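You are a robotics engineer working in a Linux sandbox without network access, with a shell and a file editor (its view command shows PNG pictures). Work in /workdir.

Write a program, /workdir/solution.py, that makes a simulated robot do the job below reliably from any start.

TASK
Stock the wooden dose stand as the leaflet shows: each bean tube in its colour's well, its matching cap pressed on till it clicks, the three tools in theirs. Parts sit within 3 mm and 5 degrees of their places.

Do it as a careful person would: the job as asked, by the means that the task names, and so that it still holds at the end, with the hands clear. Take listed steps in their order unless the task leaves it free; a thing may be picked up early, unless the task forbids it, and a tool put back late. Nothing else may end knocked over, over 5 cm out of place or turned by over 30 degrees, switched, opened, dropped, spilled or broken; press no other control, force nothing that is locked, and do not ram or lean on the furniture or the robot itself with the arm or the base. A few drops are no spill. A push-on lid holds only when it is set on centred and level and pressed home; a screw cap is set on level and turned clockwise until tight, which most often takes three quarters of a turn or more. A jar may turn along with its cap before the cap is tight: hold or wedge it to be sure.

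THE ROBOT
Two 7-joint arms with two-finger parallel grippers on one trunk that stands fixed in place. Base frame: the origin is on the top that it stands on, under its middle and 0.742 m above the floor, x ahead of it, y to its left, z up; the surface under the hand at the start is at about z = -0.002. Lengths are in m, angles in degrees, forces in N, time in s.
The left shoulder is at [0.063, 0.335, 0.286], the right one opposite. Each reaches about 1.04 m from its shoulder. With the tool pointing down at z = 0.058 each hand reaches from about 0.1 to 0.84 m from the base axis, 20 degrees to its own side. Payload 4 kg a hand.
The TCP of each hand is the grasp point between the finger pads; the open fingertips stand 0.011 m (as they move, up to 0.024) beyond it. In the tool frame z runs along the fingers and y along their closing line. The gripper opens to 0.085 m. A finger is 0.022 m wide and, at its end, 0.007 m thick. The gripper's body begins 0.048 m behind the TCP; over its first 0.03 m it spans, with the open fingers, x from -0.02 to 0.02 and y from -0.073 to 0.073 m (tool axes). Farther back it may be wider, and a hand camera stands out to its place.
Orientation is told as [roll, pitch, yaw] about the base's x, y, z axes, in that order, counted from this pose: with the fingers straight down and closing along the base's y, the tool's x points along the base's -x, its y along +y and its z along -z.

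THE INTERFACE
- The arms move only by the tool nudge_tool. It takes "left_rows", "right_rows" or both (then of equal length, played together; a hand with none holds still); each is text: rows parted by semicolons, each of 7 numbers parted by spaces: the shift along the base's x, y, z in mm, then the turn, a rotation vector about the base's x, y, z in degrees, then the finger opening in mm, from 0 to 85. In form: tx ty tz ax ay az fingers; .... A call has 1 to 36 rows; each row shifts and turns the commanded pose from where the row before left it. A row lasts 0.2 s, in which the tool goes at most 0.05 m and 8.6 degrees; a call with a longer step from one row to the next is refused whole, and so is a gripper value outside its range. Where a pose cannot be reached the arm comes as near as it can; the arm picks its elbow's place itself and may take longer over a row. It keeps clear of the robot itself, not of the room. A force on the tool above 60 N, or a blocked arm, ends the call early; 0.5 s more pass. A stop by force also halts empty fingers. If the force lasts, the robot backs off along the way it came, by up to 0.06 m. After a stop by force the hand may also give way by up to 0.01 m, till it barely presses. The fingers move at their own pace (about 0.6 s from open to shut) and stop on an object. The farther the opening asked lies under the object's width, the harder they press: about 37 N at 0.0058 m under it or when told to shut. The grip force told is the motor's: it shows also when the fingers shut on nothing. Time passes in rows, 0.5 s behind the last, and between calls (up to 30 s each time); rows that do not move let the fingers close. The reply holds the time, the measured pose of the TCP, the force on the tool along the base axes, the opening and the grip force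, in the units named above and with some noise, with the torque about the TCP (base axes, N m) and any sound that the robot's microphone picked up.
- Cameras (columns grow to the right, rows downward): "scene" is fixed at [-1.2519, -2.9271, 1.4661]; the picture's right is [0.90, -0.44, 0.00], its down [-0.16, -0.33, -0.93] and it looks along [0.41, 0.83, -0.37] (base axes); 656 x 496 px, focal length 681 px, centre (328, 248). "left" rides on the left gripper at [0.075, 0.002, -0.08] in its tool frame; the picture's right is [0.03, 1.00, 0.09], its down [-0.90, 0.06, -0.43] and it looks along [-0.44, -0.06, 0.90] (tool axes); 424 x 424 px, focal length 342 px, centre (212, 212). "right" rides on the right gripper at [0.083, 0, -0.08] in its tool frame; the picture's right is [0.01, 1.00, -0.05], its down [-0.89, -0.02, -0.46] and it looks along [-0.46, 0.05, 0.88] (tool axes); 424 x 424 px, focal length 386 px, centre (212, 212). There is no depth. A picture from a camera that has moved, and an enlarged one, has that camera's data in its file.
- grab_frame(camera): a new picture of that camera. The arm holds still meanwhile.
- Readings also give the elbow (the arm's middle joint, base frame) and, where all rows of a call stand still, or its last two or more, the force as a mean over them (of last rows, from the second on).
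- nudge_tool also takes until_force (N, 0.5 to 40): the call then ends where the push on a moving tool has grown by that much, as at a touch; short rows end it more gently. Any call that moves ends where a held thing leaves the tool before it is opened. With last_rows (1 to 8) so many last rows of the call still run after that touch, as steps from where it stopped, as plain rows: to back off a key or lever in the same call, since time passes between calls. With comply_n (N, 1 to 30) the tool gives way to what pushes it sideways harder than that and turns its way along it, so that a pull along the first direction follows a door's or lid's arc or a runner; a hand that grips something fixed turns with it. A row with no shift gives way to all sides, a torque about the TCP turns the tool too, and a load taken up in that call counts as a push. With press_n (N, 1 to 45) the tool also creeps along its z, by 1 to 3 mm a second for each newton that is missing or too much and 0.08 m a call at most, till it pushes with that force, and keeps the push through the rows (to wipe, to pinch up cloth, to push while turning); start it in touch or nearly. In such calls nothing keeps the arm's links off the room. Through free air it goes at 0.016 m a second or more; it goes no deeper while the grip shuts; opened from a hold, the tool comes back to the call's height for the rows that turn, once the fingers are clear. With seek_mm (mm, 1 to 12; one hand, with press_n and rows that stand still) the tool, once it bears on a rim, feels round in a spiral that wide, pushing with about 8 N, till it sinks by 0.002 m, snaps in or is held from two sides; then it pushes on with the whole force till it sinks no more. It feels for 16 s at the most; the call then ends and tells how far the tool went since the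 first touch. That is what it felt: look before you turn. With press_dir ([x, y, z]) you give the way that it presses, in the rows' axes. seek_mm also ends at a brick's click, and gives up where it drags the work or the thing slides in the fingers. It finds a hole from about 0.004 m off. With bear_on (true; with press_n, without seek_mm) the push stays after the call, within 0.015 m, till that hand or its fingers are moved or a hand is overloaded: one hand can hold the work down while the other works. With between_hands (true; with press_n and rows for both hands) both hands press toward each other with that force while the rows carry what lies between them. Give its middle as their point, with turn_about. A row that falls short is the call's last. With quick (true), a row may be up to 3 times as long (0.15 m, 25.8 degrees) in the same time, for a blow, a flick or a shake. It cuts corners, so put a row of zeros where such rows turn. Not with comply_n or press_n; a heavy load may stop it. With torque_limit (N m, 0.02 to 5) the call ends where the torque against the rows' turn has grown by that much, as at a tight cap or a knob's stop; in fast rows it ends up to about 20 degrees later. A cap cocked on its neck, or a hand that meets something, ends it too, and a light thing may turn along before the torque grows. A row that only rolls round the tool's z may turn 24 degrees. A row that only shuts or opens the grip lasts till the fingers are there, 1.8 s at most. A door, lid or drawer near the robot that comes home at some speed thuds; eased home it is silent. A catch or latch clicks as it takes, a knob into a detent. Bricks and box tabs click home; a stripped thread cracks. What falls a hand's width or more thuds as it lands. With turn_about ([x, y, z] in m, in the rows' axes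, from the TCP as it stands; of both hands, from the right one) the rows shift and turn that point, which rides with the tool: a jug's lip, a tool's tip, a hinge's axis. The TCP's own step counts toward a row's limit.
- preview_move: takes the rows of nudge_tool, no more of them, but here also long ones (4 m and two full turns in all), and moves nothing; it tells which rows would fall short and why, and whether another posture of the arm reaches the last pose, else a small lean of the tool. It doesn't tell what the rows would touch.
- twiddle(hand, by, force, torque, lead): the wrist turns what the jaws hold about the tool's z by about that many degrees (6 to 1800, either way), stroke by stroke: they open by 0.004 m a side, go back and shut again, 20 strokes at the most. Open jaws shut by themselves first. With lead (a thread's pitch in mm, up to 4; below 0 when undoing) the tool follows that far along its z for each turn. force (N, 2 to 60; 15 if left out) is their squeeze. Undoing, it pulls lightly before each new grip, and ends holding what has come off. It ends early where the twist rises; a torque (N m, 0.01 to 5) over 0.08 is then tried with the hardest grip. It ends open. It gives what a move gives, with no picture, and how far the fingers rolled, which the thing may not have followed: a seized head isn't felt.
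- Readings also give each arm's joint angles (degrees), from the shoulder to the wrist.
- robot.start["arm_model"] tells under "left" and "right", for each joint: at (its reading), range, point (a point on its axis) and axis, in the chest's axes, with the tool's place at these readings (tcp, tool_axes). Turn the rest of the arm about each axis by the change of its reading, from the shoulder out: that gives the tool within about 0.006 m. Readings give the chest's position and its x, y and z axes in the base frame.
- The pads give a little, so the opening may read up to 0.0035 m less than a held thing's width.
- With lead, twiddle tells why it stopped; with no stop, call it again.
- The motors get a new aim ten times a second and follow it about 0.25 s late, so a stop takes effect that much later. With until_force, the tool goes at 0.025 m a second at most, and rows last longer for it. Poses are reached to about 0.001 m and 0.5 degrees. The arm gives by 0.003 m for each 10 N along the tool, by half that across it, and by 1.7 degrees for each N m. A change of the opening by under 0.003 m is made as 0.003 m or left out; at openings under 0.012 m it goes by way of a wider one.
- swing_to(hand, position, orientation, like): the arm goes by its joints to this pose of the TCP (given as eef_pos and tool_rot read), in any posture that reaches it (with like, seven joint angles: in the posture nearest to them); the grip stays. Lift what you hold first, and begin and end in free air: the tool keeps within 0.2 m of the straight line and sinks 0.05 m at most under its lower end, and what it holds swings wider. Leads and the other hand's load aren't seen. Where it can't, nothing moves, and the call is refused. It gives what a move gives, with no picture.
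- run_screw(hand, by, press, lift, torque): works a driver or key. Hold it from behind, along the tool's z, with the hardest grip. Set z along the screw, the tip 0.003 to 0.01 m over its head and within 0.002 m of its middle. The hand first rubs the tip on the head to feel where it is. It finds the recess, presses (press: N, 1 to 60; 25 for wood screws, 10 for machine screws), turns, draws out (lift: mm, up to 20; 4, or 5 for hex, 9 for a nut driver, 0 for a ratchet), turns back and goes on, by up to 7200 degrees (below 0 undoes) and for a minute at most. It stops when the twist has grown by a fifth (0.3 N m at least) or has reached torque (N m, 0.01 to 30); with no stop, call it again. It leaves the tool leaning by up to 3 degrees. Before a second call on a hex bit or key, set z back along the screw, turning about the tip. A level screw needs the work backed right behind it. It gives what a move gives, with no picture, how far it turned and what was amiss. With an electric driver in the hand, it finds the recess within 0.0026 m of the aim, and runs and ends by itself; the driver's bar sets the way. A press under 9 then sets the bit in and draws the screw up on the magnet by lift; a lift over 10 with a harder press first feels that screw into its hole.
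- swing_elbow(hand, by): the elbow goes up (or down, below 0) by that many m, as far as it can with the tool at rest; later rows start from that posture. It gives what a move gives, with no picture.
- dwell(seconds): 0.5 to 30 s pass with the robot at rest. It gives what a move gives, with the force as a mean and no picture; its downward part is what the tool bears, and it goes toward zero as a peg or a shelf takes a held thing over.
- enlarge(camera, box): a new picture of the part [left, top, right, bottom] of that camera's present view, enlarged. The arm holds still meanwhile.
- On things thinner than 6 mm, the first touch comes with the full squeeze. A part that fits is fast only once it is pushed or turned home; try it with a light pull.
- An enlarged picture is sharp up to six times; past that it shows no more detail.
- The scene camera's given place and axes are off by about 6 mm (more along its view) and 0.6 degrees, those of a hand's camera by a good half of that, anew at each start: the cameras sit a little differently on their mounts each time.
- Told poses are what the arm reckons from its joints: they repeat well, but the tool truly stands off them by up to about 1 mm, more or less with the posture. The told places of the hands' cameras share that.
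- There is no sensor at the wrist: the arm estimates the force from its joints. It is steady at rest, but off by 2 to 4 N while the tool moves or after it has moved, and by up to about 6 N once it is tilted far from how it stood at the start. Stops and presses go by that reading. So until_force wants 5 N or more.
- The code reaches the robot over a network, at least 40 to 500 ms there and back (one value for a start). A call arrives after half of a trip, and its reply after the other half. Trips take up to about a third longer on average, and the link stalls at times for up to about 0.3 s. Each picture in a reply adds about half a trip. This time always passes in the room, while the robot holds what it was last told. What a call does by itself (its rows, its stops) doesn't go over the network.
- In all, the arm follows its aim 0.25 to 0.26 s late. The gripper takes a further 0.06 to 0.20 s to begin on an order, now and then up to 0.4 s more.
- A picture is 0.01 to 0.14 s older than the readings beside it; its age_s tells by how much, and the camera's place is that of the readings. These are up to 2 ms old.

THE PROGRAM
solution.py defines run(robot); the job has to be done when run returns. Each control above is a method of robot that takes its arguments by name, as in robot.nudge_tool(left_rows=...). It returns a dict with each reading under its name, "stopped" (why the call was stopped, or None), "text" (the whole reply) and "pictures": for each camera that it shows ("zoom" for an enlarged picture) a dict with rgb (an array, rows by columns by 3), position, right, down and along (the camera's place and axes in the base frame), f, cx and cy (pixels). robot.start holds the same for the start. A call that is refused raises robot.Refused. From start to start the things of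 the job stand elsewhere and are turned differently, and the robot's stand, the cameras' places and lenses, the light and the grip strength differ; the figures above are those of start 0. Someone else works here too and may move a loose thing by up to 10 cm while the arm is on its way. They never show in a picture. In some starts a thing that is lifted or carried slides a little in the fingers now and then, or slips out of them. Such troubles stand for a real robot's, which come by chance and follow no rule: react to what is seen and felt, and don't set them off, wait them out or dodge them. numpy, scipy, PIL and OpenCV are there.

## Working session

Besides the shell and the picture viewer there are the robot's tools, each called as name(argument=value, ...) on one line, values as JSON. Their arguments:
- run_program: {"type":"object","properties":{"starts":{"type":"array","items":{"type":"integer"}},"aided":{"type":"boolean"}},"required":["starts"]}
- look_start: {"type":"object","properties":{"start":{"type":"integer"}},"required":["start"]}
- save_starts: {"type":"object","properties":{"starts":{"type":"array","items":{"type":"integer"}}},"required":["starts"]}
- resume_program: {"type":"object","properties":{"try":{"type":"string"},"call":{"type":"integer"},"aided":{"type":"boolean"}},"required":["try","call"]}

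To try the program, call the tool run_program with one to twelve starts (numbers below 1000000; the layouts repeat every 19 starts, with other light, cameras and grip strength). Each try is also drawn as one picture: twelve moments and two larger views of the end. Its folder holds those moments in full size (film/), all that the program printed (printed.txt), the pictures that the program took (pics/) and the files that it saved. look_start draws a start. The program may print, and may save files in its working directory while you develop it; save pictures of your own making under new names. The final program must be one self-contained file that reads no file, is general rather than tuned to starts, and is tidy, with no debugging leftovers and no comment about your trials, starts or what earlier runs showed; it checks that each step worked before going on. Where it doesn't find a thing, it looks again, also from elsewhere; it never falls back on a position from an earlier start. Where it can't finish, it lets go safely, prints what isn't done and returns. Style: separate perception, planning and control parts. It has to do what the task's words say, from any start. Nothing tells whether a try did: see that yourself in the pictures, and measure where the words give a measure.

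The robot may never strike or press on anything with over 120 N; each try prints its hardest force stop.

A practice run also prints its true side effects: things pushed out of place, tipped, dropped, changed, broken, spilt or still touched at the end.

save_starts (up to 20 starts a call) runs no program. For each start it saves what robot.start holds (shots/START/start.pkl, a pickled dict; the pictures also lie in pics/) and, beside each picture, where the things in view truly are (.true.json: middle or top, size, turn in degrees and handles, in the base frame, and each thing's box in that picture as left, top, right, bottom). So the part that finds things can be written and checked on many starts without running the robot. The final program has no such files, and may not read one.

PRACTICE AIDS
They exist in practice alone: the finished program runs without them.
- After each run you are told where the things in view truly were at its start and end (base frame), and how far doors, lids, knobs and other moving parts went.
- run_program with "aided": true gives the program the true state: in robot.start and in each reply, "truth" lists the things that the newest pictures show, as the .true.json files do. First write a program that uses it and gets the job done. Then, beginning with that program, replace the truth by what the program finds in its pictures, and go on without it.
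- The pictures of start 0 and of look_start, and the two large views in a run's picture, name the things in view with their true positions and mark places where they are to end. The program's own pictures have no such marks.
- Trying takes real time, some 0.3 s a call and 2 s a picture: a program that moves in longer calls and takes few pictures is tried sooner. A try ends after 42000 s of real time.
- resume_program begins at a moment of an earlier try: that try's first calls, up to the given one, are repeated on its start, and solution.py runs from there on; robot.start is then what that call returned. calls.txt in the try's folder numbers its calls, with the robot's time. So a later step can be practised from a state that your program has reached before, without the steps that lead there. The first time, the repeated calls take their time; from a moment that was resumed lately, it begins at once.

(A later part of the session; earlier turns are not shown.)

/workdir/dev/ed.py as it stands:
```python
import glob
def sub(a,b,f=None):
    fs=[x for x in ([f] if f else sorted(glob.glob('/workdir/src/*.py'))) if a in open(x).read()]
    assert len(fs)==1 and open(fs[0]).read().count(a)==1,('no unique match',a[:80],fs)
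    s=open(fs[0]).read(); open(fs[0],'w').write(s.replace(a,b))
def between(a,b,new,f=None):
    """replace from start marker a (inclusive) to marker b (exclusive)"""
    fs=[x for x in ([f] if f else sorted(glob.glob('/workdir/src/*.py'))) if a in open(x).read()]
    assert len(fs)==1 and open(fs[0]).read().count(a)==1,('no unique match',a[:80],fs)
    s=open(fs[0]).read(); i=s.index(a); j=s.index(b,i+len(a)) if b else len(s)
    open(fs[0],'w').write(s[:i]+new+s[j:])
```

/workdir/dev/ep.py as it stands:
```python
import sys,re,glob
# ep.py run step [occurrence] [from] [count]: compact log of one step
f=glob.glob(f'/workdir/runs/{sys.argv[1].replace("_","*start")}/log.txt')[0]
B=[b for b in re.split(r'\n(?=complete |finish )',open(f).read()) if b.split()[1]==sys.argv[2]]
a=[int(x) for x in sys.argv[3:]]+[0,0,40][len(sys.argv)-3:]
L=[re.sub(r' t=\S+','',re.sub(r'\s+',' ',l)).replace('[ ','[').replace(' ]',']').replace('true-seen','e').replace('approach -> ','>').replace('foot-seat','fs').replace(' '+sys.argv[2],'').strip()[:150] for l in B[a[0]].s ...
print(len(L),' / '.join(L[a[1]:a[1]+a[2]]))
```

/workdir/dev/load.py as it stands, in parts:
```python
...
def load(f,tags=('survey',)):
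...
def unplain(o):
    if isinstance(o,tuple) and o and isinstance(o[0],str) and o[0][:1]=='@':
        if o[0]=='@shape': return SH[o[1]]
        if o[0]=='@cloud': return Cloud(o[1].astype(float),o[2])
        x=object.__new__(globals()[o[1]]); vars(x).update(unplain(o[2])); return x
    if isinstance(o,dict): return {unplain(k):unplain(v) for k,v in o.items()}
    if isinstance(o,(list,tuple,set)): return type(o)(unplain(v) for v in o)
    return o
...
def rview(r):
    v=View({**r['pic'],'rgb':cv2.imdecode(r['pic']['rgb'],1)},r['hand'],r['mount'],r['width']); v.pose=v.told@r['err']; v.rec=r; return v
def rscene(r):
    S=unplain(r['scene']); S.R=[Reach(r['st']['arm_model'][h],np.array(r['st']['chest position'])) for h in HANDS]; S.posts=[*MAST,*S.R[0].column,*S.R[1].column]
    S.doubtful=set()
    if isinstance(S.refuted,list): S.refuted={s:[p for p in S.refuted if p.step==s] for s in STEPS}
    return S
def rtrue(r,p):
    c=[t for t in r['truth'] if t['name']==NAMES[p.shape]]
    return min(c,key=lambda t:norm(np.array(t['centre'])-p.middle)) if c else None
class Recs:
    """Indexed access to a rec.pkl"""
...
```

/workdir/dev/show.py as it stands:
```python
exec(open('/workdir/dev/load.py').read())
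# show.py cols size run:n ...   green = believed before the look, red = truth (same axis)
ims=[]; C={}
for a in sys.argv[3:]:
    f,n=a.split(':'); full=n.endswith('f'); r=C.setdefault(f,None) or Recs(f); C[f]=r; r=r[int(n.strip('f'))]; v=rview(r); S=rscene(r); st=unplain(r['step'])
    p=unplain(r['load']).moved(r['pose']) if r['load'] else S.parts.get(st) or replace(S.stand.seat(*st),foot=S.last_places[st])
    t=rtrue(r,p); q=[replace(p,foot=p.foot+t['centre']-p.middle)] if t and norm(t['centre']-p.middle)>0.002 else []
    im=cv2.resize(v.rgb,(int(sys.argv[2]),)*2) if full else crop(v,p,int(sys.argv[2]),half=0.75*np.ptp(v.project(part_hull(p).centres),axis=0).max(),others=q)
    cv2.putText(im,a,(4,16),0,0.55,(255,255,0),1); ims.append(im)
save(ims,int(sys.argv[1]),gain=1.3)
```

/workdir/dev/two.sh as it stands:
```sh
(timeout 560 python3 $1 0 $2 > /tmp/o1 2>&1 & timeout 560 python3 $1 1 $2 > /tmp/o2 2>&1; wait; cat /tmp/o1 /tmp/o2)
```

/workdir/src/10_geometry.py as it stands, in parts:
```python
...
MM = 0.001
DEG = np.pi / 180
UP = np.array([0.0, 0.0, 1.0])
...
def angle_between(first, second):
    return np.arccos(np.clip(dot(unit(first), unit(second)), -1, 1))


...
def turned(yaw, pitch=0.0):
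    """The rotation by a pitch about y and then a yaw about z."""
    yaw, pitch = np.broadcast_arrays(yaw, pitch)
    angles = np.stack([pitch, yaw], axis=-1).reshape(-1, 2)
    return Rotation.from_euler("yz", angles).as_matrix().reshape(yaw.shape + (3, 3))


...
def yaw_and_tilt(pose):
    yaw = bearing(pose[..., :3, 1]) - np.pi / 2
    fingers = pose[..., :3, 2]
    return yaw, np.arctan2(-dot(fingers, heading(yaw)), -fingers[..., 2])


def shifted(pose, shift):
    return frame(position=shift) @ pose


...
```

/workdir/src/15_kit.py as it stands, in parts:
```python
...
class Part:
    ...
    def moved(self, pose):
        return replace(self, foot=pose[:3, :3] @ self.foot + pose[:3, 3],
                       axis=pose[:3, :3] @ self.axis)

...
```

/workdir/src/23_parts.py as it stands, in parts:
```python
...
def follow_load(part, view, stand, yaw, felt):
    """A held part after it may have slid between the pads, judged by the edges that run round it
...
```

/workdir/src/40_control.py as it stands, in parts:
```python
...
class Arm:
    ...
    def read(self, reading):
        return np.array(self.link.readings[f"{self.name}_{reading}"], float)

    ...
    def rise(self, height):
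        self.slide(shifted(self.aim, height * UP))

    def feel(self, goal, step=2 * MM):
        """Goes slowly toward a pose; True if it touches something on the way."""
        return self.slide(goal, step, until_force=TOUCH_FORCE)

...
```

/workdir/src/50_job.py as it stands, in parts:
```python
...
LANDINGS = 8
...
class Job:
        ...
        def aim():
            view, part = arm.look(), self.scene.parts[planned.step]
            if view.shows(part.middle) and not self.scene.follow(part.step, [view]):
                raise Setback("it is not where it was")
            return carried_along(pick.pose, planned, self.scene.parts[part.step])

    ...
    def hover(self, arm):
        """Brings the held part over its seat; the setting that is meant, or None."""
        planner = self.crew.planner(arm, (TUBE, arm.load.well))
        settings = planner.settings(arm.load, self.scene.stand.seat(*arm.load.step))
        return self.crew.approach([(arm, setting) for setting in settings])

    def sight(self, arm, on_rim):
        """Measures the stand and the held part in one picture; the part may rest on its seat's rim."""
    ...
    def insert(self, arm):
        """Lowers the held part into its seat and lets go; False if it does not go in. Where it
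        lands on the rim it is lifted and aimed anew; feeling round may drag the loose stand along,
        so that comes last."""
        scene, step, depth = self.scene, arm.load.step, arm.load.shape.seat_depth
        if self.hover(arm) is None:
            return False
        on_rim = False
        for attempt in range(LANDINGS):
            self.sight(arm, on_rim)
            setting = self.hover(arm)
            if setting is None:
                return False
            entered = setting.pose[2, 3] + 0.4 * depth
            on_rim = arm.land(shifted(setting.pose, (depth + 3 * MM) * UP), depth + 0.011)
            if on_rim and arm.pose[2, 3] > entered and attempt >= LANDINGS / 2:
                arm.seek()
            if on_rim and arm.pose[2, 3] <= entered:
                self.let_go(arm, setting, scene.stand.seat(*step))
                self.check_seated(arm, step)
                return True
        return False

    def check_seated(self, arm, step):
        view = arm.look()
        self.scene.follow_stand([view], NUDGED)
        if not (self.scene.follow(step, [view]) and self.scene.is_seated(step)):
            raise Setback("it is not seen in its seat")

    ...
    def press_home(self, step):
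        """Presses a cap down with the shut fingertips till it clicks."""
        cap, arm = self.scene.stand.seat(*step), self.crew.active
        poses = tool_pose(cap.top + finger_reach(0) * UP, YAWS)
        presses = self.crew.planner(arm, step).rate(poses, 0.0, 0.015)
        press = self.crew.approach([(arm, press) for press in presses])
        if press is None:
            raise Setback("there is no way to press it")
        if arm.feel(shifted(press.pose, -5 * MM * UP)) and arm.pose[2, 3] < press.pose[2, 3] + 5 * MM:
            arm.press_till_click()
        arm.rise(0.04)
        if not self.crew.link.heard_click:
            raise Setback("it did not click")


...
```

run_program(starts=[76,77,79,80,81,82], aided=true)

```text
start 76: the program ran to its end; ended at 1861 s after 1193 calls; force stops 0; side effects: none; picture: runs/024_start76/film.png
truly, at the start (base frame, m): bean tube middle [0.084, 0.156, 0.049], turned -40.0 degrees; bean tube middle [0.433, 0.103, 0.049], turned -127.0 degrees; bean tube middle [0.144, 0.103, 0.049], turned -107.0 degrees; bean tube middle [0.337, 0.326, 0.049], turned -142.0 degrees; bean tube middle [0.407, 0.047, 0.049], turned 66.0 degrees; bean tube middle [0.401, 0.341, 0.049], turned -41.0 degrees; bean tube middle [0.15, 0.225, 0.049], turned -94.0 degrees; bean mister middle [0.366, 0.229, 0.044], turned -144.0 degrees; grinder brush middle [0.469, 0.169, 0.057], turned -82.0 degrees; dosing funnel middle [0.586, 0.17, 0.022], turned -14.0 degrees; tube cap middle [0.363, -0.341, 0.007], turned -143.0 degrees; tube cap middle [0.198, 0.021, 0.007], turned -38.0 degrees; tube cap middle [0.178, -0.078, 0.007], turned -97.0 degrees; tube cap middle [0.287, -0.25, 0.007], turned 60.0 degrees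; tube cap middle [0.348, -0.235, 0.007], turned 13.0 degrees; tube cap middle [0.091, -0.079, 0.007], turned 115.0 degrees
truly, at the end (base frame, m): bean tube middle [0.343, 0.072, 0.061], turned -5.0 degrees; bean tube middle [0.343, 0.017, 0.061], turned -169.0 degrees; bean tube middle [0.344, -0.037, 0.061], turned -102.0 degrees; bean tube middle [0.343, -0.092, 0.061], turned -148.0 degrees; bean tube middle [0.343, -0.146, 0.061], turned -24.0 degrees; bean tube middle [0.28, 0.072, 0.061], turned -124.0 degrees; bean tube middle [0.28, 0.017, 0.061], turned -160.0 degrees; bean mister middle [0.28, -0.037, 0.053], turned -126.0 degrees; grinder brush middle [0.279, -0.092, 0.066], turned -51.0 degrees; dosing funnel middle [0.279, -0.147, 0.046], turned -103.0 degrees; tube cap middle [0.343, 0.072, 0.109], turned -114.0 degrees; tube cap middle [0.343, 0.017, 0.109], turned -129.0 degrees; tube cap middle [0.344, -0.037, 0.109], turned -15.0 degrees; tube cap middle [0.343, -0.092, 0.109], turned 103.0 degrees; tube cap middle [0.343, -0.146, 0.109], turned 13.0 degrees; tube cap middle [0.28, 0.072, 0.109], turned 99.0 degrees

start 77: the program ran to its end; ended at 1420 s after 1041 calls; force stops 0; side effects: none; picture: runs/024_start77/film.png
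truly, at the start (base frame, m): bean tube middle [0.191, 0.3, 0.045], turned 71.0 degrees; bean tube middle [0.131, 0.102, 0.045], turned 144.0 degrees; bean tube middle [0.203, 0.219, 0.045], turned -13.0 degrees; bean tube middle [0.133, 0.048, 0.045], turned -91.0 degrees; bean tube middle [0.616, 0.225, 0.045], turned -4.0 degrees; bean mister middle [0.398, 0.331, 0.041], turned -92.0 degrees; grinder brush middle [0.487, 0.256, 0.053], turned -91.0 degrees; dosing funnel middle [0.475, 0.161, 0.019], turned -34.0 degrees; tube cap middle [0.449, 0.007, 0.004], turned -166.0 degrees; tube cap middle [0.363, -0.174, 0.004], turned 45.0 degrees; tube cap middle [0.221, -0.214, 0.004], turned 179.0 degrees; leaflet middle [0.627, -0.038, 0.13], turned -90.0 degrees; tube holder middle [0.392, 0.305, 0.007], turned -103.0 degrees; dose stand middle [0.337, 0.023, 0.016], turned -90.0 degrees; copper hopper middle [0.331, -0.368, 0.028], turned -35.0 degrees
truly, at the end (base frame, m): bean tube middle [0.375, 0.129, 0.057], turned 47.0 degrees; bean tube middle [0.375, 0.076, 0.057], turned 138.0 degrees; bean tube middle [0.375, 0.023, 0.057], turned -10.0 degrees; bean tube middle [0.375, -0.031, 0.057], turned -79.0 degrees; bean tube middle [0.375, -0.083, 0.057], turned -69.0 degrees; bean tube middle [0.313, 0.129, 0.057], turned 30.0 degrees; bean tube middle [0.313, 0.075, 0.057], turned 170.0 degrees; bean mister middle [0.313, 0.023, 0.049], turned 68.0 degrees; grinder brush middle [0.313, -0.031, 0.062], turned -175.0 degrees; dosing funnel middle [0.313, -0.083, 0.043], turned 2.0 degrees; tube cap middle [0.375, 0.129, 0.104], turned -118.0 degrees; tube cap middle [0.375, 0.076, 0.104], turned 8.0 degrees; tube cap middle [0.375, 0.023, 0.104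], turned 111.0 degrees; tube cap middle [0.375, -0.031, 0.104], turned 162.0 degrees; tube cap middle [0.375, -0.083, 0.104], turned 126.0 degrees; tube cap middle [0.313, 0.129, 0.104], turned -126.0 degrees

start 79: the program ran to its end; ended at 2253 s after 1363 calls; force stops 0; side effects: none; picture: runs/024_start79/film.png
truly, at the start (base frame, m): bean tube middle [0.162, 0.237, 0.049], turned 116.0 degrees; bean tube middle [0.649, 0.392, 0.049], turned -117.0 degrees; bean tube middle [0.459, 0.463, 0.049], turned 65.0 degrees; bean tube middle [0.265, 0.054, 0.049], turned 55.0 degrees; bean tube middle [0.378, 0.452, 0.049], turned 52.0 degrees; bean tube middle [0.464, 0.257, 0.049], turned 168.0 degrees; bean mister middle [0.446, 0.368, 0.045], turned 12.0 degrees; grinder brush middle [0.548, 0.307, 0.058], turned 175.0 degrees; dosing funnel middle [0.537, 0.434, 0.023], turned 37.0 degrees; tube cap middle [0.11, -0.119, 0.008], turned -173.0 degrees; tube cap middle [0.225, -0.034, 0.008], turned 149.0 degrees; tube cap middle [0.186, -0.113, 0.008], turned -145.0 degrees; tube cap middle [0.448, -0.241, 0.008], turned 72.0 degrees; tube cap middle [0.482, -0.046, 0.008], turned -51.0 degrees; tube cap middle [0.421, -0.166, 0.008], turned -66.0 degrees; tube cap middle [0.129, -0.256, 0.008], turned 33.0 degrees
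truly, at the end (base frame, m): bean tube middle [0.405, 0.153, 0.062], turned 139.0 degrees; bean tube middle [0.407, 0.1, 0.062], turned 137.0 degrees; bean tube middle [0.408, 0.046, 0.062], turned -171.0 degrees; bean tube middle [0.41, -0.008, 0.062], turned 62.0 degrees; bean tube middle [0.412, -0.062, 0.062], turned -67.0 degrees; bean tube middle [0.342, 0.152, 0.062], turned 104.0 degrees; bean tube middle [0.344, 0.098, 0.062], turned -81.0 degrees; bean mister middle [0.346, 0.044, 0.054], turned 0.0 degrees; grinder brush middle [0.347, -0.011, 0.066], turned 96.0 degrees; dosing funnel middle [0.349, -0.064, 0.047], turned -65.0 degrees; tube cap middle [0.405, 0.153, 0.109], turned -132.0 degrees; tube cap middle [0.407, 0.1, 0.109], turned -163.0 degrees; tube cap middle [0.408, 0.046, 0.109], turned -165.0 degrees; tube cap middle [0.41, -0.008, 0.109], turned 131.0 degrees; tube cap middle [0.412, -0.062, 0.109], turned -94.0 degrees; tube cap middle [0.342, 0.152, 0.109], turned -54.0 degrees

start 80: the program ran to its end; ended at 1139 s after 723 calls; force stops 0; side effects: none; picture: runs/024_start80/film.png
truly, at the start (base frame, m): bean tube middle [0.323, 0.225, 0.048], turned -53.0 degrees; bean tube middle [0.16, 0.376, 0.048], turned -97.0 degrees; bean tube middle [0.438, 0.063, 0.048], turned -176.0 degrees; bean tube middle [0.425, 0.333, 0.054], turned -134.0 degrees; bean tube middle [0.52, 0.406, 0.048], turned -176.0 degrees; bean tube middle [0.149, 0.295, 0.048], turned -176.0 degrees; bean tube middle [0.439, 0.419, 0.048], turned -5.0 degrees; bean mister middle [0.373, 0.334, 0.044], turned -141.0 degrees; grinder brush middle [0.477, 0.28, 0.057], turned -13.0 degrees; tube cap middle [0.172, -0.023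, 0.007], turned 26.0 degrees; tube cap middle [0.429, -0.044, 0.007], turned -36.0 degrees; tube cap middle [0.368, -0.185, 0.007], turned -56.0 degrees; tube cap middle [0.288, -0.142, 0.007], turned -108.0 degrees; tube cap middle [0.523, -0.265, 0.007], turned -36.0 degrees; tube cap middle [0.084, -0.166, 0.007], turned 74.0 degrees; tube holder middle [0.372, 0.308, 0.01], turned -91.0 degrees
truly, at the end (base frame, m): bean tube middle [0.353, 0.15, 0.061], turned -65.0 degrees; bean tube middle [0.352, 0.096, 0.061], turned 172.0 degrees; bean tube middle [0.352, 0.043, 0.061], turned 167.0 degrees; bean tube middle [0.35, -0.011, 0.061], turned 154.0 degrees; bean tube middle [0.35, -0.065, 0.061], turned 143.0 degrees; bean tube middle [0.291, 0.151, 0.061], turned 64.0 degrees; bean tube middle [0.29, 0.097, 0.061], turned -66.0 degrees; bean mister middle [0.289, 0.044, 0.053], turned 158.0 degrees; grinder brush middle [0.288, -0.009, 0.065], turned -49.0 degrees; dosing funnel middle [0.288, -0.063, 0.046], turned 45.0 degrees; tube cap middle [0.353, 0.15, 0.108], turned 62.0 degrees; tube cap middle [0.352, 0.096, 0.108], turned -96.0 degrees; tube cap middle [0.352, 0.043, 0.108], turned -116.0 degrees; tube cap middle [0.35, -0.011, 0.108], turned -114.0 degrees; tube cap middle [0.35, -0.065, 0.108], turned -150.0 degrees; tube cap middle [0.291, 0.151, 0.108], turned -48.0 degrees

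start 81: the program ran to its end; ended at 2430 s after 1464 calls; force stops 0; side effects: none; picture: runs/024_start81/film.png
truly, at the start (base frame, m): bean tube middle [0.176, 0.106, 0.05], turned 133.0 degrees; bean tube middle [0.649, 0.242, 0.05], turned 85.0 degrees; bean tube middle [0.429, 0.094, 0.05], turned -48.0 degrees; bean tube middle [0.58, 0.247, 0.05], turned -91.0 degrees; bean tube middle [0.197, 0.432, 0.05], turned -110.0 degrees; bean tube middle [0.2, 0.275, 0.05], turned -5.0 degrees; bean tube middle [0.483, 0.21, 0.05], turned 129.0 degrees; bean mister middle [0.385, 0.334, 0.045], turned 124.0 degrees; grinder brush middle [0.495, 0.281, 0.059], turned 74.0 degrees; dosing funnel middle [0.432, 0.401, 0.023], turned 156.0 degrees; tube cap middle [0.472, -0.313, 0.007], turned -149.0 degrees; tube cap middle [0.265, -0.185, 0.007], turned -70.0 degrees; tube cap middle [0.277, -0.235, 0.007], turned -151.0 degrees; tube cap middle [0.03, -0.118, 0.007], turned -63.0 degrees; tube cap middle [0.43, -0.102, 0.007], turned -122.0 degrees; tube holder middle [0.385, 0.306, 0.01], turned -89.0 degrees
truly, at the end (base frame, m): bean tube middle [0.362, 0.144, 0.063], turned 163.0 degrees; bean tube middle [0.36, 0.088, 0.063], turned 54.0 degrees; bean tube middle [0.357, 0.032, 0.063], turned -139.0 degrees; bean tube middle [0.355, -0.023, 0.063], turned -55.0 degrees; bean tube middle [0.353, -0.079, 0.063], turned -171.0 degrees; bean tube middle [0.297, 0.147, 0.063], turned -40.0 degrees; bean tube middle [0.295, 0.091, 0.063], turned 123.0 degrees; bean mister middle [0.293, 0.036, 0.054], turned -87.0 degrees; grinder brush middle [0.29, -0.02, 0.068], turned -76.0 degrees; dosing funnel middle [0.288, -0.076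, 0.047], turned 94.0 degrees; tube cap middle [0.362, 0.144, 0.112], turned -162.0 degrees; tube cap middle [0.36, 0.088, 0.112], turned -76.0 degrees; tube cap middle [0.357, 0.032, 0.112], turned 137.0 degrees; tube cap middle [0.355, -0.023, 0.112], turned -133.0 degrees; tube cap middle [0.353, -0.079, 0.112], turned -14.0 degrees; tube cap middle [0.295, 0.091, 0.112], turned -46.0 degrees

start 82: the program ran to its end; ended at 1530 s after 1128 calls; force stops 0; side effects: none; picture: runs/024_start82/film.png
truly, at the start (base frame, m): bean tube middle [0.473, -0.031, 0.046], turned 180.0 degrees; bean tube middle [0.447, 0.189, 0.046], turned 31.0 degrees; bean tube middle [0.241, 0.172, 0.046], turned -30.0 degrees; bean tube middle [0.27, 0.247, 0.046], turned 151.0 degrees; bean tube middle [0.356, 0.262, 0.046], turned 11.0 degrees; bean tube middle [0.431, 0.446, 0.046], turned 158.0 degrees; bean mister middle [0.391, 0.388, 0.042], turned 27.0 degrees; grinder brush middle [0.492, 0.327, 0.054], turned -131.0 degrees; tube cap middle [0.251, -0.113, 0.005], turned 50.0 degrees; tube cap middle [0.46, -0.218, 0.005], turned -60.0 degrees; tube cap middle [0.259, -0.168, 0.005], turned 95.0 degrees; tube cap middle [0.244, 0.002, 0.005], turned 89.0 degrees; tube cap middle [0.373, -0.136, 0.005], turned 0.0 degrees; tube cap middle [0.462, -0.105, 0.005], turned 64.0 degrees; tube holder middle [0.389, 0.361, 0.008], turned -94.0 degrees; dose stand middle [0.354, 0.081, 0.017], turned -84.0 degrees
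truly, at the end (base frame, m): bean tube middle [0.379, 0.191, 0.058], turned -163.0 degrees; bean tube middle [0.385, 0.138, 0.058], turned -11.0 degrees; bean tube middle [0.391, 0.085, 0.058], turned -54.0 degrees; bean tube middle [0.397, 0.032, 0.058], turned 162.0 degrees; bean tube middle [0.403, -0.021, 0.058], turned 37.0 degrees; bean tube middle [0.318, 0.184, 0.058], turned 83.0 degrees; bean tube middle [0.324, 0.131, 0.058], turned 176.0 degrees; bean mister middle [0.33, 0.078, 0.05], turned -34.0 degrees; grinder brush middle [0.335, 0.025, 0.063], turned 169.0 degrees; dosing funnel middle [0.341, -0.029, 0.044], turned -49.0 degrees; tube cap middle [0.379, 0.191, 0.105], turned 55.0 degrees; tube cap middle [0.385, 0.138, 0.105], turned -24.0 degrees; tube cap middle [0.391, 0.085, 0.105], turned 113.0 degrees; tube cap middle [0.397, 0.032, 0.105], turned 173.0 degrees; tube cap middle [0.403, -0.021, 0.105], turned -112.0 degrees; tube cap middle [0.324, 0.131, 0.105], turned 47.0 degrees
```

```bash
cd /workdir && rm -rf runs/024*/pics; python3 dev/sm.py '024*'
```

```text
## 024_start76 The stand is stocked. | END calls 1193 swings 162 pics 144 cpu 178 real 1514 MB 479
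  tube3:SLID  cap2:SLID  cap5:DEVDROP,search  brush8:slipped2,DEVDROP,search3,drag ,swing 2,lay_over3
## 024_start77 The stand is stocked. | END calls 1041 swings 146 pics 117 cpu 117 real 1184 MB 479
  explore:swing   tube0:stand v  tube3:DEVDROP,search,lay_over,stand v  cap0:stand v  cap2:SLID2  brush8:SLID  mister7:DEVDROP,search,swing ,lay_over,stand v
## 024_start79 The stand is stocked. | END calls 1363 swings 244 pics 144 cpu 217 real 1879 MB 540
  tube3:SLID2  tube4:SLID,slipped,DEVDROP,search2,drag ,lay_over  cap1:not click  cap2:SLID  tube6:SLID8,SEEK,DEVDROP,search,lay_over,stand v3
## 024_start80 The stand is stocked. | END calls 723 swings 69 pics 86 cpu 64 real 961 MB 479
  
## 024_start81 The stand is stocked. | END calls 1464 swings 235 pics 167 cpu 201 real 2039 MB 478
  cap4:SEEK4,DEVDROP,search,swing 2,lay_over3  cap5:not click  funnel9:slipped,search,swing ,stand v  brush8:slipped,DEVDROP,search3,swing 3,lay_over,tour
## 024_start82 The stand is stocked. | END calls 1128 swings 172 pics 123 cpu 121 real 1263 MB 479
  tube4:SLID,DEVDROP,search,swing 2,lay_over  tube6:DEVDROP,search,lay_over  funnel9:SLID
```

```bash
cd /workdir && python3 dev/ep.py 024_79 cap1 | cut -c1-170; echo; python3 dev/ep.py 024_81 cap5 | cut -c1-170; echo; python3 dev/ep.py 024_79 tube6 | cut -c1-170; grep -n "stand v" runs/024_start77/log.txt runs/024_start81/log.txt
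```

```text
20 complete / fetch / >right [-138. -0.] m1.20 o0.051 / follow v69-69 True 1.05 moved [-0.1 -0.6 -0.1] e [-0.1 -0.2 0.8] tilt 0 / follow v70-70 True 0.96 moved [-0.3 0.2 

20 complete / fetch / >right [-156. -0.] m1.24 o0.052 / follow v100-100 True 1.09 moved [-0.4 0.3 -0.2] e [-0.3 -0.7 0.2] tilt 0 / follow v101-101 True 0.99 moved [0.2 0.

55 complete / fetch / >left [-156. -0.] m1.29 o0.045 / follow v94-94 True 0.93 moved [-0.3 -0.7 -0.] e [0.7 -0. -0.2] tilt 0 / follow v95-95 True 0.99 moved [0. -0. 0.] e
runs/024_start77/log.txt:13:    stand v20-20 True moved 1.2
runs/024_start77/log.txt:67:    stand v46-46 True moved 1.3
runs/024_start77/log.txt:93:    stand v55-55 True moved 2.3
runs/024_start77/log.txt:252:    stand v101-103 True moved 1.3
runs/024_start81/log.txt:286:    stand v124-124 True moved 1.4
```

```bash
cd /workdir && python3 dev/ep.py 024_79 cap1; echo; python3 dev/ep.py 024_81 cap5; echo; python3 dev/ep.py 024_79 tube6
```

```text
20 complete / fetch / >right [-138. -0.] m1.20 o0.051 / follow v69-69 True 1.05 moved [-0.1 -0.6 -0.1] e [-0.1 -0.2 0.8] tilt 0 / follow v70-70 True 0.96 moved [-0.3 0.2 -0.2] e [0.2 -0.4 1.] tilt 0 / insert / >right [-96. -0.] m1.28 o0.041 / sight v71 e [0.1 0.1 0.6] tilt 1 fs [-0.3 0.2 31.8] / >right [-96. -0.] m1.28 o0.041 / feel True off [0.5 0.1 8.1] / follow v72-72 True 0.78 moved [-0.2 -0.2 -0.] e [0.5 -0.5 0.5] tilt 0 / press_home / >right [-96. -0.] m0.69 o0.000 / feel False off [0.7 0.5 5.1] / orange cap: it did not click / examine v73-76 True 1.00@[0.42 0.132 0.11] ax[-0. 0.01 1.] e [-0. -0.4 0.] tilt 0 / press_home / >right [24. -0.] m0.65 o0.000 / feel True off [0.1 0.6 5.5] / TEXT ['head pan, tilt: [-4.4, 59.2]', 'heard: snap'] F [-2.9, -3.5, 26.1]

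20 complete / fetch / >right [-156. -0.] m1.24 o0.052 / follow v100-100 True 1.09 moved [-0.4 0.3 -0.2] e [-0.3 -0.7 0.2] tilt 0 / follow v101-101 True 0.99 moved [0.2 0.1 -0.2] e [-0.5 -0.8 0.4] tilt 0 / insert / >right [-126. -0.] m1.24 o0.042 / sight v102 adj [0.7 0. -0.] 0.0deg e [0.1 -0.1 -0.4] tilt 0 fs [1.3 -0.4 31.2] / >right [-132. -0.] m1.25 o0.042 / feel True off [0.4 0.8 9.] / follow v103-103 True 0.83 moved [-0. 0.6 -0.1] e [-0.2 -1.7 0.9] tilt 0 / press_home / >right [-132. -0.] m0.72 o0.000 / feel False off [0.1 0.6 5.8] / purple cap: it did not click / examine v104-107 True 0.99@[0.297 0.148 0.113] ax[-0. -0. 1.] e [-0.2 -1.4 0.1] tilt 0 / press_home / >right [-18. -0.] m0.69 o0.000 / feel True off [0.1 0.9 5.9] / TEXT ['heard: snap'] F [0.4, -3.6, 26.4]

55 complete / fetch / >left [-156. -0.] m1.29 o0.045 / follow v94-94 True 0.93 moved [-0.3 -0.7 -0.] e [0.7 -0. -0.2] tilt 0 / follow v95-95 True 0.99 moved [0. -0. 0.] e [0.7 -0. -0.2] tilt 0 / insert / TEXT ['head pan, tilt: [-4.4, 59.2]', 'heard: thud'] F [1.3, -0.5, -1.0] / DEVDROP@[0.444 0.228 0.23] ax[0. -0.01 1.] / white tube: dev drop / search / find v96-99 0.87@[0.387 0.274 0.028] ax[0.02 0.94 0.35] e [0.1 -1.4 -0.4] tilt 70 9s / examine v100-103 True 1.00@[0.387 0.274 0.028] ax[0.02 0.94 0.35] e [-0.2 -1.2 -0.2] tilt 70 / fetch / >left [-91. -24.] m-0.01 o0.045 / follow v104-104 True 1.16 moved [-0.2 -0.4 0.1] e [0. -0.7 -0.3] tilt 70 [0.016 0.936 0.351] / insert / >left [-120. 45.] m0.47 o0.035 / sight v105 SLID [7.9 0. -2.] 4.5deg e [1.8 3. 1.5] tilt 0 fs [7.9 0.7 65.4] / >left [-126. 50.] m0.66 o0.035 / feel True off [-0. 0. 34.] / sight v106 SLID [-0.7 -0. 1.8] 0.0deg e [2. 2.5 0.1] tilt 4 fs [-0.8 -0.1 27.7] / >left [-120. 50.] m0.49 o0.035 / feel True off [0.1 -0.6 34.7] / sight v107 SLID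 [-7.7 -0. 0.7] 2.2deg e [-6.6 -11.6 -2.9] tilt 15 fs [-7.2 0.7 27.7] / >left [-120. 47.] m0.46 o0.035 / feel True off [1. 1.5 32.9] / sight v108 SLID [0. 0. 2.7] 0.0deg e [-7.3 -11.4 -4.9] tilt 14 fs [-2.3 0.4 27.7] / >left [-120. 47.] m0.17 o0.035 / feel True off [-0.5 -1.5 2.9] / sight v109 SLID [0. -0. -6.1] 0.0deg e [-6.9 -11.5 1.1] tilt 13 fs [1.8 -0.1 27.7] / >left [-126. 47.] m0.80 o0.035 / feel True off [-0.6 -0.8 36.] / SEEK went [-4.1 0.1 8.9] / sight v110 SLID [0. -0. 8.7] 0.0deg e [-8.4 -10.8 -7.9] tilt 13 fs [-3.5 0.8 27.7] / > / lay_over / >left [12. 47.] m2.54 o0.035 / feel True off [-0.4 -0. 44.2] / examine v111-114 True 1.20@[0.348 -0.156 0.05] ax[-0. 0. 1.] e [-0.1 -0.3 -0.6] tilt 0 / fetch
```

```bash
cd /workdir && grep -n "complete tube6" runs/024_start79/log.txt; awk '/complete tube6/,/complete cap5/' runs/024_start79/log.txt | sed -n 16,48p | cut -c1-150; python3 dev/show.py 3 424 024_79:105f 024_79:106f 024_79:107f 024_79:108f 024_79:109f 024_79:110f
```

```text
187:complete tube6 t=1460/1163
  insert t=1596/1262
    approach -> left [-120.   45.] m0.47 o0.035
    sight v105 SLID [ 7.9  0.  -2. ] 4.5deg true-seen [1.8 3.  1.5] tilt 0 foot-seat [ 7.9  0.7 65.4]
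    approach -> left [-126.   50.] m0.66 o0.035
    feel True off [-0.  0. 34.]
    sight v106 SLID [-0.7 -0.   1.8] 0.0deg true-seen [2.  2.5 0.1] tilt 4 foot-seat [-0.8 -0.1 27.7]
    approach -> left [-120.   50.] m0.49 o0.035
    feel True off [ 0.1 -0.6 34.7]
    sight v107 SLID [-7.7 -0.   0.7] 2.2deg true-seen [ -6.6 -11.6  -2.9] tilt 15 foot-seat [-7.2  0.7 27.7]
    approach -> left [-120.   47.] m0.46 o0.035
    feel True off [ 1.   1.5 32.9]
    sight v108 SLID [0.  0.  2.7] 0.0deg true-seen [ -7.3 -11.4  -4.9] tilt 14 foot-seat [-2.3  0.4 27.7]
    approach -> left [-120.   47.] m0.17 o0.035
    feel True off [-0.5 -1.5  2.9]
    sight v109 SLID [ 0.  -0.  -6.1] 0.0deg true-seen [ -6.9 -11.5   1.1] tilt 13 foot-seat [ 1.8 -0.1 27.7]
    approach -> left [-126.   47.] m0.80 o0.035
    feel True off [-0.6 -0.8 36. ]
    TEXT ['the left tool went since the first touch: [0.0021, 0.0028, -0.0093]', 'head pan, tilt: [-4.4, 59.2]', 'stopped in row 2 (left hand): it san
    SEEK went [-4.1  0.1  8.9]
    sight v110 SLID [ 0.  -0.   8.7] 0.0deg true-seen [ -8.4 -10.8  -7.9] tilt 13 foot-seat [-3.5  0.8 27.7]
    approach -> 
  insert -> False
  lay_over t=1666/1332
    approach -> left [12. 47.] m2.54 o0.035
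    feel True off [-0.4 -0.  44.2]
  examine tube6 v111-114 True 1.20 tube6@[ 0.348 -0.156  0.05 ] ax[-0.  0.  1.] true-seen [-0.1 -0.3 -0.6] tilt 0
  fetch tube6 t=1778/1431
    approach -> left [-114.   -0.] m1.25 o0.045
    follow tube6 v115-115 True 1.25 moved [-0.3 -0.1 -0. ] true-seen [ 0.1 -0.2 -0.6] tilt 0 
    follow tube6 v116-116 True 1.14 moved [ 0.1 -0.1  0. ] true-seen [ 0.  -0.2 -0.6] tilt 0 
  insert t=1805/1446
    approach -> left [-138.    0.] m1.21 o0.035
    stand v117-117 False moved 0.0
```

View /workdir/dev/s.png

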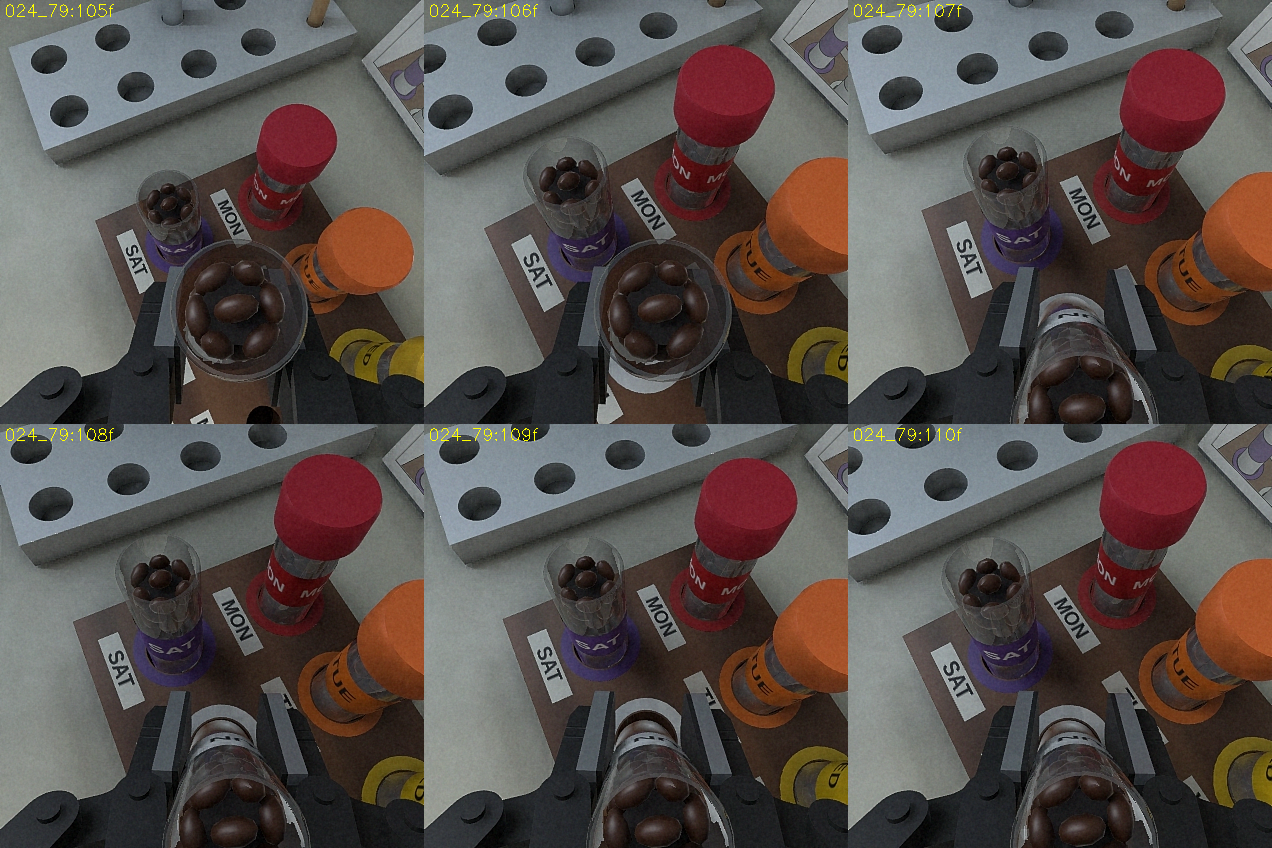

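```bash
cd /workdir && awk '/complete tube6/,/complete cap5/' runs/024_start79/log.txt | sed -n 48,58p | cut -c1-150; cat > /tmp/y.py <<'E'
exec(open('/workdir/dev/load.py').read())
R=Recs('024_79')
for n in list(range(104,122)):
    r=R[n]; print(n,r['tag'],r['pose'][:3,3].round(3),[(t['centre'],t.get('turn')) for t in r['truth'] if t['name']=='dose stand'],[t['centre'] for t in r['truth'] if t['name']=='tube cap' and t['centre'][2]>.09][:1])
E
python3 /tmp/y.py; grep -n "seek_mm" runs/024_start79/calls.txt | cut -c1-200; sed -n 1,3p runs/024_start79/calls.txt | cut -c1-200; sed -n '/^def loaded_hulls/,/^$/p' src/30_planning.py
```

```text
    stand v117-117 False moved 0.0
    stand v118-121 False moved 0.0
    stand v118-121 True moved 42.7
    sight v121 SLID [4.2 0.1 7.1] 0.7deg true-seen [2.1 7.4 6.6] tilt 12 foot-seat [-126.    46.   198.2]
    approach -> left [54. -1.] m1.22 o0.035
    feel True off [ 0.1  0.1 27.7]
    sight v122 SLID [-4.9  0.   8. ] 0.7deg true-seen [-0.4 -0.8  0.1] tilt 1 foot-seat [-4.9  0.7 27.7]
    approach -> left [-228.    0.] m1.07 o0.035
    feel True off [ 0.1 -0.1  7.2]
    follow tube6 v123-123 True 0.79 moved [ 0.6 -0.3 -0. ] true-seen [-0.5  0.1 -0.2] tilt 0 
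complete cap5 t=1946/1608
104 complete/fetch [0.388 0.278 0.109] [] [[0.423, 0.186, 0.109]]
105 complete/insert [0.355 0.131 0.136] [] [[0.423, 0.186, 0.109]]
106 complete/insert [0.356 0.134 0.097] [] [[0.423, 0.186, 0.109]]
107 complete/insert [0.356 0.133 0.096] [] [[0.423, 0.186, 0.109]]
108 complete/insert [0.353 0.13  0.094] [] [[0.423, 0.186, 0.109]]
109 complete/insert [0.352 0.127 0.1  ] [] [[0.423, 0.186, 0.109]]
110 complete/insert [0.354 0.131 0.091] [] [[0.423, 0.186, 0.109]]
111 complete [ 0.376 -0.154  0.214] [] [[0.405, 0.153, 0.109]]
112 complete [ 0.342 -0.223  0.201] [] [[0.405, 0.153, 0.109]]
113 complete [ 0.413 -0.16   0.202] [] [[0.405, 0.153, 0.109]]
114 complete [ 0.369 -0.093  0.202] [] [[0.405, 0.153, 0.109]]
115 complete/fetch [ 0.348 -0.156  0.148] [] [[0.405, 0.153, 0.109]]
116 complete/fetch [ 0.348 -0.156  0.092] [] [[0.405, 0.153, 0.109]]
117 complete/insert [0.362 0.133 0.188] [] [[0.405, 0.153, 0.109]]
118 complete/insert [0.409 0.084 0.336] [] [[0.405, 0.153, 0.109]]
119 complete/insert [ 0.382 -0.072  0.294] [] [[0.405, 0.153, 0.109]]
120 complete/insert [0.538 0.078 0.294] [] [[0.405, 0.153, 0.109]]
121 complete/insert [0.434 0.226 0.294] [] [[0.405, 0.153, 0.109]]
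1 1.7 s nudge_tool
2 5.1 s nudge_tool
3 8.3 s nudge_tool
def loaded_hulls(opening, load):
    """The hand with its load, and the load as far down between the pads as it may slide."""
    slid = replace(load, foot=load.foot + load.shape.slip_room * UP)
    return [hand_hull(round(opening, 3)) + part_hull(load), part_hull(slid)]
```

```bash
cd /workdir && cat > /tmp/e.py <<'E'
exec(open('/workdir/dev/ed.py').read())
sub('''        on_rim = False
        for attempt in range(LANDINGS):
            self.sight(arm, on_rim)
            setting = self.hover(arm)
            if setting is None:
                return False
''','''        on_rim, clear_height = False, arm.aim[2, 3]
        for attempt in range(LANDINGS):
            self.sight(arm, on_rim)
            setting = self.hover(arm)
            if setting is None:
                break
''')
sub('''                self.check_seated(arm, step)
                return True
        return False
''','''                self.check_seated(arm, step)
                return True
        arm.rise(max(clear_height - arm.aim[2, 3], 0))
        return False
''')
sub("arm.feel(shifted(press.pose, -5 * MM * UP))","arm.feel(shifted(press.pose, -9 * MM * UP))")
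E
python3 /tmp/e.py; cat > /tmp/y.py <<'E'
exec(open('/workdir/dev/load.py').read())
names=[f.split('/')[-2].replace('start','') for f in sorted(glob.glob('/workdir/runs/0[12][93-4]_*/rec.pkl'))]
for name in names[int(sys.argv[1])::2]:
    R=Recs(name); last=-9
    for n in range(len(R)):
        if not R.I[n][1].endswith('insert') or not R.I[n-1][1].endswith('fetch'): continue
        r=R[n]
        if not r['load']: continue
        yaw,tilt=yaw_and_tilt(r['pose']); p=unplain(r['load']).moved(r['pose'])
        if abs(tilt)<15*DEG: continue
        v=rview(r); S=rscene(r); q=follow_load(p,v,S.stand,yaw,False); t=rtrue(r,p); A=turned(yaw)
        print(name,n,p.shape.name,'tilt %.0f view %.0f'%(tilt/DEG,angle_between(v.eye-p.middle,p.axis)/DEG),'foot',((q.foot-p.foot)@A/MM).round(1),'%.1f'%(angle_between(p.axis,q.axis)/DEG),t and ('true',((t['centre']-p.middle)@A/MM).round(1),t['tilt']))
E
sh dev/two.sh /tmp/y.py
```

```text
019_49 20 tube tilt -36 view 62 foot [0. 0. 0.] 0.0 ('true', array([-1.3, -0.5,  0.3]), 0)
019_49 46 tube tilt 54 view 12 foot [0. 0. 0.] 0.0 ('true', array([-0. ,  0.5, -1.7]), 1)
019_49 118 cap tilt 45 view 8 foot [0. 0. 0.] 0.0 ('true', array([ 1.5, -1.4,  1.3]), 2)
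019_49 122 cap tilt -24 view 59 foot [0. 0. 0.] 0.0 ('true', array([ 1.2, -0.3,  1.4]), 0)
019_49 157 cap tilt -24 view 61 foot [0. 0. 0.] 0.0 ('true', array([ 41. , -37.9, -21.8]), 0)
019_49 181 brush tilt 43 view 8 foot [0. 0. 0.] 0.0 ('true', array([1.3, 0.4, 3. ]), 1)
019_51 54 tube tilt -54 view 78 foot [ 2.6 -0.  -0.7] 0.7 ('true', array([-0.4, -0.4,  0.3]), 0)
019_51 74 tube tilt 53 view 9 foot [0. 0. 0.] 0.0 ('true', array([ 0.9, -0.9,  3.2]), 1)
019_51 104 tube tilt 54 view 9 foot [ 1.1 -0.   0. ] 0.7 ('true', array([ 0.9, -0.9,  3.6]), 0)
019_51 132 cap tilt 24 view 18 foot [0. 0. 0.] 0.0 ('true', array([0.3, 0.3, 0.9]), 0)
019_51 251 funnel tilt 46 view 7 foot [0. 0. 0.] 0.0 ('true', array([-0.5,  1.2, -1.2]), 1)
019_51 299 tube tilt 54 view 9 foot [0. 0. 0.] 0.0 ('true', array([-0.2, -0.1,  3. ]), 1)
019_53 24 tube tilt -23 view 52 foot [-0. -0.  0.] 0.0 ('true', array([-1. , -0.1,  0.1]), 1)
019_53 40 tube tilt -24 view 52 foot [0. 0. 0.] 0.0 ('true', array([-1.2,  0.1,  0.3]), 0)
019_53 78 tube tilt -24 view 52 foot [0. 0. 0.] 0.0 ('true', array([-1. ,  0.1,  0.4]), 0)
019_53 86 cap tilt -24 view 61 foot [0. 0. 0.] 0.0 ('true', array([ 0.5,  0.1, -0.2]), 0)
023_55 30 tube tilt -54 view 80 foot [ 1.5 -0.  -0.8] 0.0 ('true', array([-0.8,  0.3, -1.2]), 1)
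023_55 34 tube tilt -24 view 52 foot [0. 0. 0.] 0.0 ('true', array([-1.4,  0. , -0.2]), 0)
023_55 56 tube tilt -53 view 80 foot [ 1.8  0.  -0.7] 0.7 ('true', array([-0.3, -0.1, -0.4]), 1)
023_55 87 cap tilt 45 view 6 foot [1.6 0.  3.8] 0.7 ('true', array([ 0.3,  0.1, -2.3]), 176)
023_55 106 cap tilt 54 view 16 foot [-0.8  0.   0. ] 0.0 ('true', array([ 0.4, -0.6, -0.6]), 2)
023_55 128 cap tilt -24 view 61 foot [ 0.6 -0.   0. ] 0.7 ('true', array([-0.5,  0.2,  1.1]), 1)
023_55 155 cap tilt 54 view 15 foot [0. 0. 0.] 0.0 ('true', array([0.9, 0.7, 0.4]), 1)
023_55 172 funnel tilt 34 view 5 foot [0. 0. 0.] 0.0 ('true', array([ 0.1, -0.3, -1.1]), 0)
023_59 32 tube tilt -24 view 54 foot [ 1.1  0.  -0.7] 0.7 ('true', array([-0.2,  0.2,  0.1]), 0)
023_59 42 cap tilt 24 view 16 foot [0. 0. 0.] 0.0 ('true', array([ 0.3, -0.2,  0.3]), 0)
023_59 100 cap tilt -24 view 61 foot [-0.1 -0.   0. ] 0.7 ('true', array([-2.5,  0.3,  1.2]), 0)
023_59 104 cap tilt -36 view 73 foot [0.6 0.  0. ] 0.8 ('true', array([-53. ,  22.2, -31.6]), 0)
023_59 117 funnel tilt -47 view 78 foot [ 0.2 -0.   0. ] 0.7 ('true', array([-0.5,  0.8, -0.2]), 0)
023_70 67 cap tilt 24 view 13 foot [0. 0. 0.] 0.0 ('true', array([-0.4,  0.2,  0.2]), 1)
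023_70 71 tube tilt -24 view 52 foot [0. 0. 0.] 0.0 ('true', array([-0.4, -0.2, -1. ]), 1)
023_70 75 tube tilt -24 view 52 foot [0. 0. 0.] 0.0 ('true', array([-0.9, -0.3,  0.8]), 0)
023_70 119 brush tilt -53 view 82 foot [1. 0. 0.] 0.7 ('true', array([-0.3, -0.2,  0.5]), 0)
024_76 32 tube tilt -24 view 51 foot [ 1.8 -0.   0. ] 0.7 ('true', array([ 0.1, -0.5,  0.3]), 0)
024_76 41 cap tilt -24 view 59 foot [0. 0. 0.] 0.0 ('true', array([ 0.1, -0.4,  0.1]), 0)
024_76 62 tube tilt -23 view 51 foot [0. 0. 0.] 0.0 ('true', array([-0.2,  0.8, -0.2]), 0)
024_76 66 tube tilt -24 view 51 foot [0. 0. 0.] 0.0 ('true', array([-0.3,  0.6,  0.7]), 0)
024_76 138 brush tilt 53 view 15 foot [0. 0. 0.] 0.0 ('true', array([ 0. , -0.4,  0.7]), 1)
024_79 24 tube tilt -24 view 54 foot [0. 0. 0.] 0.0 ('true', array([-0.9,  0. , -0.1]), 1)
024_79 28 tube tilt -36 view 64 foot [ 0.7 -0.   0. ] 0.0 ('true', array([-1.2, -0.1,  0.2]), 0)
024_79 63 tube tilt -54 view 78 foot [1.8 0.  0. ] 0.7 ('true', array([-0.4,  0.9, -0.8]), 0)
024_79 88 cap tilt 24 view 13 foot [0. 0. 0.] 0.0 ('true', array([ 0.6, -0.2,  0.8]), 0)
024_79 105 tube tilt 45 view 4 foot [ 7.9  0.  -2. ] 4.5 ('true', array([ 0.5,  0. , -0.7]), 0)
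024_81 36 tube tilt -36 view 63 foot [ 1.1 -0.   0. ] 0.7 ('true', array([-0.6,  0.2,  0.1]), 0)
024_81 71 cap tilt 45 view 8 foot [0. 0. 0.] 0.0 ('true', array([ 1.2, -0.1,  0.6]), 179)
024_81 90 cap tilt 54 view 17 foot [-0.7 -0.   0. ] 0.0 ('true', array([ 0.2, -0.2, -0.3]), 1)
024_81 110 cap tilt -24 view 60 foot [0. 0. 0.] 0.0 ('true', array([-53.8,  -9. , -32.1]), 0)
024_81 161 brush tilt 53 view 15 foot [0. 0. 0.] 0.0 ('true', array([ 0.3, -0. ,  2.7]), 1)
019_50 100 tube tilt 54 view 12 foot [0. 0. 0.] 0.0 ('true', array([ 1.1, -0.2,  4.3]), 0)
019_50 220 cap tilt -24 view 63 foot [0. 0. 0.] 0.0 ('true', array([-1.5,  0.3,  0.8]), 0)
019_50 224 tube tilt -36 view 64 foot [0. 0. 0.] 0.0 ('true', array([-1.4, -0.6, -0.2]), 1)
019_50 274 cap tilt -24 view 62 foot [0. 0. 0.] 0.0 ('true', array([-1. ,  0.4,  0.3]), 0)
019_52 48 tube tilt -54 view 80 foot [ 5.2  0.  -0.7] 1.5 ('true', array([ 1. ,  0.1, -0.8]), 4)
019_52 105 cap tilt -24 view 62 foot [ 0.6 -0.   0. ] 0.7 ('true', array([-0.2, -0.1,  1.1]), 1)
019_52 109 cap tilt -36 view 72 foot [0. 0. 0.] 0.0 ('true', array([ 1.2, -0. ,  0.6]), 0)
019_52 113 cap tilt -24 view 61 foot [ 0.6 -0.   0. ] 0.7 ('true', array([ 0.4, -0.1,  1.6]), 0)
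019_54 52 tube tilt -53 view 80 foot [ 1.9  0.  -1.5] 0.7 ('true', array([-0.7,  0.8, -1.3]), 1)
019_54 86 tube tilt -36 view 61 foot [ 1.5  0.  -2.2] 1.5 ('true', array([-1.1,  0.7, -2.2]), 1)
019_54 90 tube tilt -24 view 51 foot [ 0.8 -0.   0. ] 0.0 ('true', array([-0.1,  0.8,  0.2]), 0)
023_56 79 tube tilt -24 view 52 foot [ 1.9 -0.   0. ] 0.8 ('true', array([-0.2, -0.4,  0.7]), 0)
023_56 87 cap tilt 24 view 15 foot [0. 0. 0.] 0.0 ('true', array([ 0.2, -0.2,  0.5]), 0)
023_56 112 mister tilt 54 view 15 foot [0. 0. 0.] 0.0 ('true', array([0.3, 0.3, 1. ]), 1)
023_69 20 tube tilt -24 view 52 foot [0. 0. 0.] 0.0 ('true', array([-1.6, -0.1,  0.5]), 0)
023_69 37 tube tilt -17 view 47 foot [ 1.1 -0.  -0.7] 0.7 ('true', array([0.7, 0.8, 0.2]), 1)
023_69 63 cap tilt -36 view 74 foot [0.6 0.  0. ] 0.7 ('true', array([1.5, 0.3, 0.6]), 1)
023_69 71 cap tilt -36 view 73 foot [0. 0. 0.] 0.0 ('true', array([0.5, 0.2, 0.5]), 0)
023_69 75 cap tilt -25 view 62 foot [0.7 0.  0. ] 0.0 ('true', array([ 0.7, -0.5,  0.8]), 1)
023_69 79 tube tilt -36 view 64 foot [ 0.   0.  -0.8] 0.0 ('true', array([-1.6,  0.2,  0.7]), 0)
023_69 112 cap tilt 54 view 14 foot [0. 0. 0.] 0.0 ('true', array([ 1.1,  0.1, -0. ]), 0)
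023_73 76 tube tilt 54 view 12 foot [ 2.6 -0.   0. ] 0.7 ('true', array([1.3, 0.6, 0.1]), 0)
023_73 114 tube tilt -35 view 63 foot [ 1.5  0.  -6. ] 0.0 ('true', array([-1.7, -0. , -4.9]), 1)
023_73 118 tube tilt -24 view 52 foot [0. 0. 0.] 0.0 ('true', array([-1.8,  0.3, -0.2]), 0)
023_73 146 mister tilt 44 view 6 foot [-0.7 -0.   0. ] 0.7 ('true', array([ 0.4,  0.5, -0.1]), 0)
024_77 20 tube tilt -24 view 54 foot [ 1.1 -0.   0. ] 0.7 ('true', array([-1.5,  0.4,  1. ]), 0)
024_77 46 tube tilt -45 view 71 foot [ 1.1 -0.   0. ] 0.7 ('true', array([-2. , -0.3, -1.1]), 0)
024_77 51 tube tilt -36 view 62 foot [-0. -0.  0.] 0.0 ('true', array([-1.4,  0.1, -0. ]), 0)
024_77 115 mister tilt 45 view 7 foot [-0.7 -0.   0. ] 0.7 ('true', array([-0.3,  0.6,  1. ]), 1)
024_80 24 tube tilt -36 view 64 foot [ 0.8 -0.   0. ] 0.0 ('true', array([-1.4,  0.4,  0.3]), 0)
024_80 60 tube tilt -37 view 64 foot [0. 0. 0.] 0.0 ('true', array([-1.6,  0.6,  0.6]), 0)
024_82 67 cap tilt -24 view 65 foot [0. 0. 0.] 0.0 ('true', array([-0.1, -0.3, -0. ]), 0)
024_82 101 tube tilt 45 view 3 foot [-3.6  0.  -5.2] 1.5 ('true', array([ 0.2,  0.8, -0.1]), 0)
```

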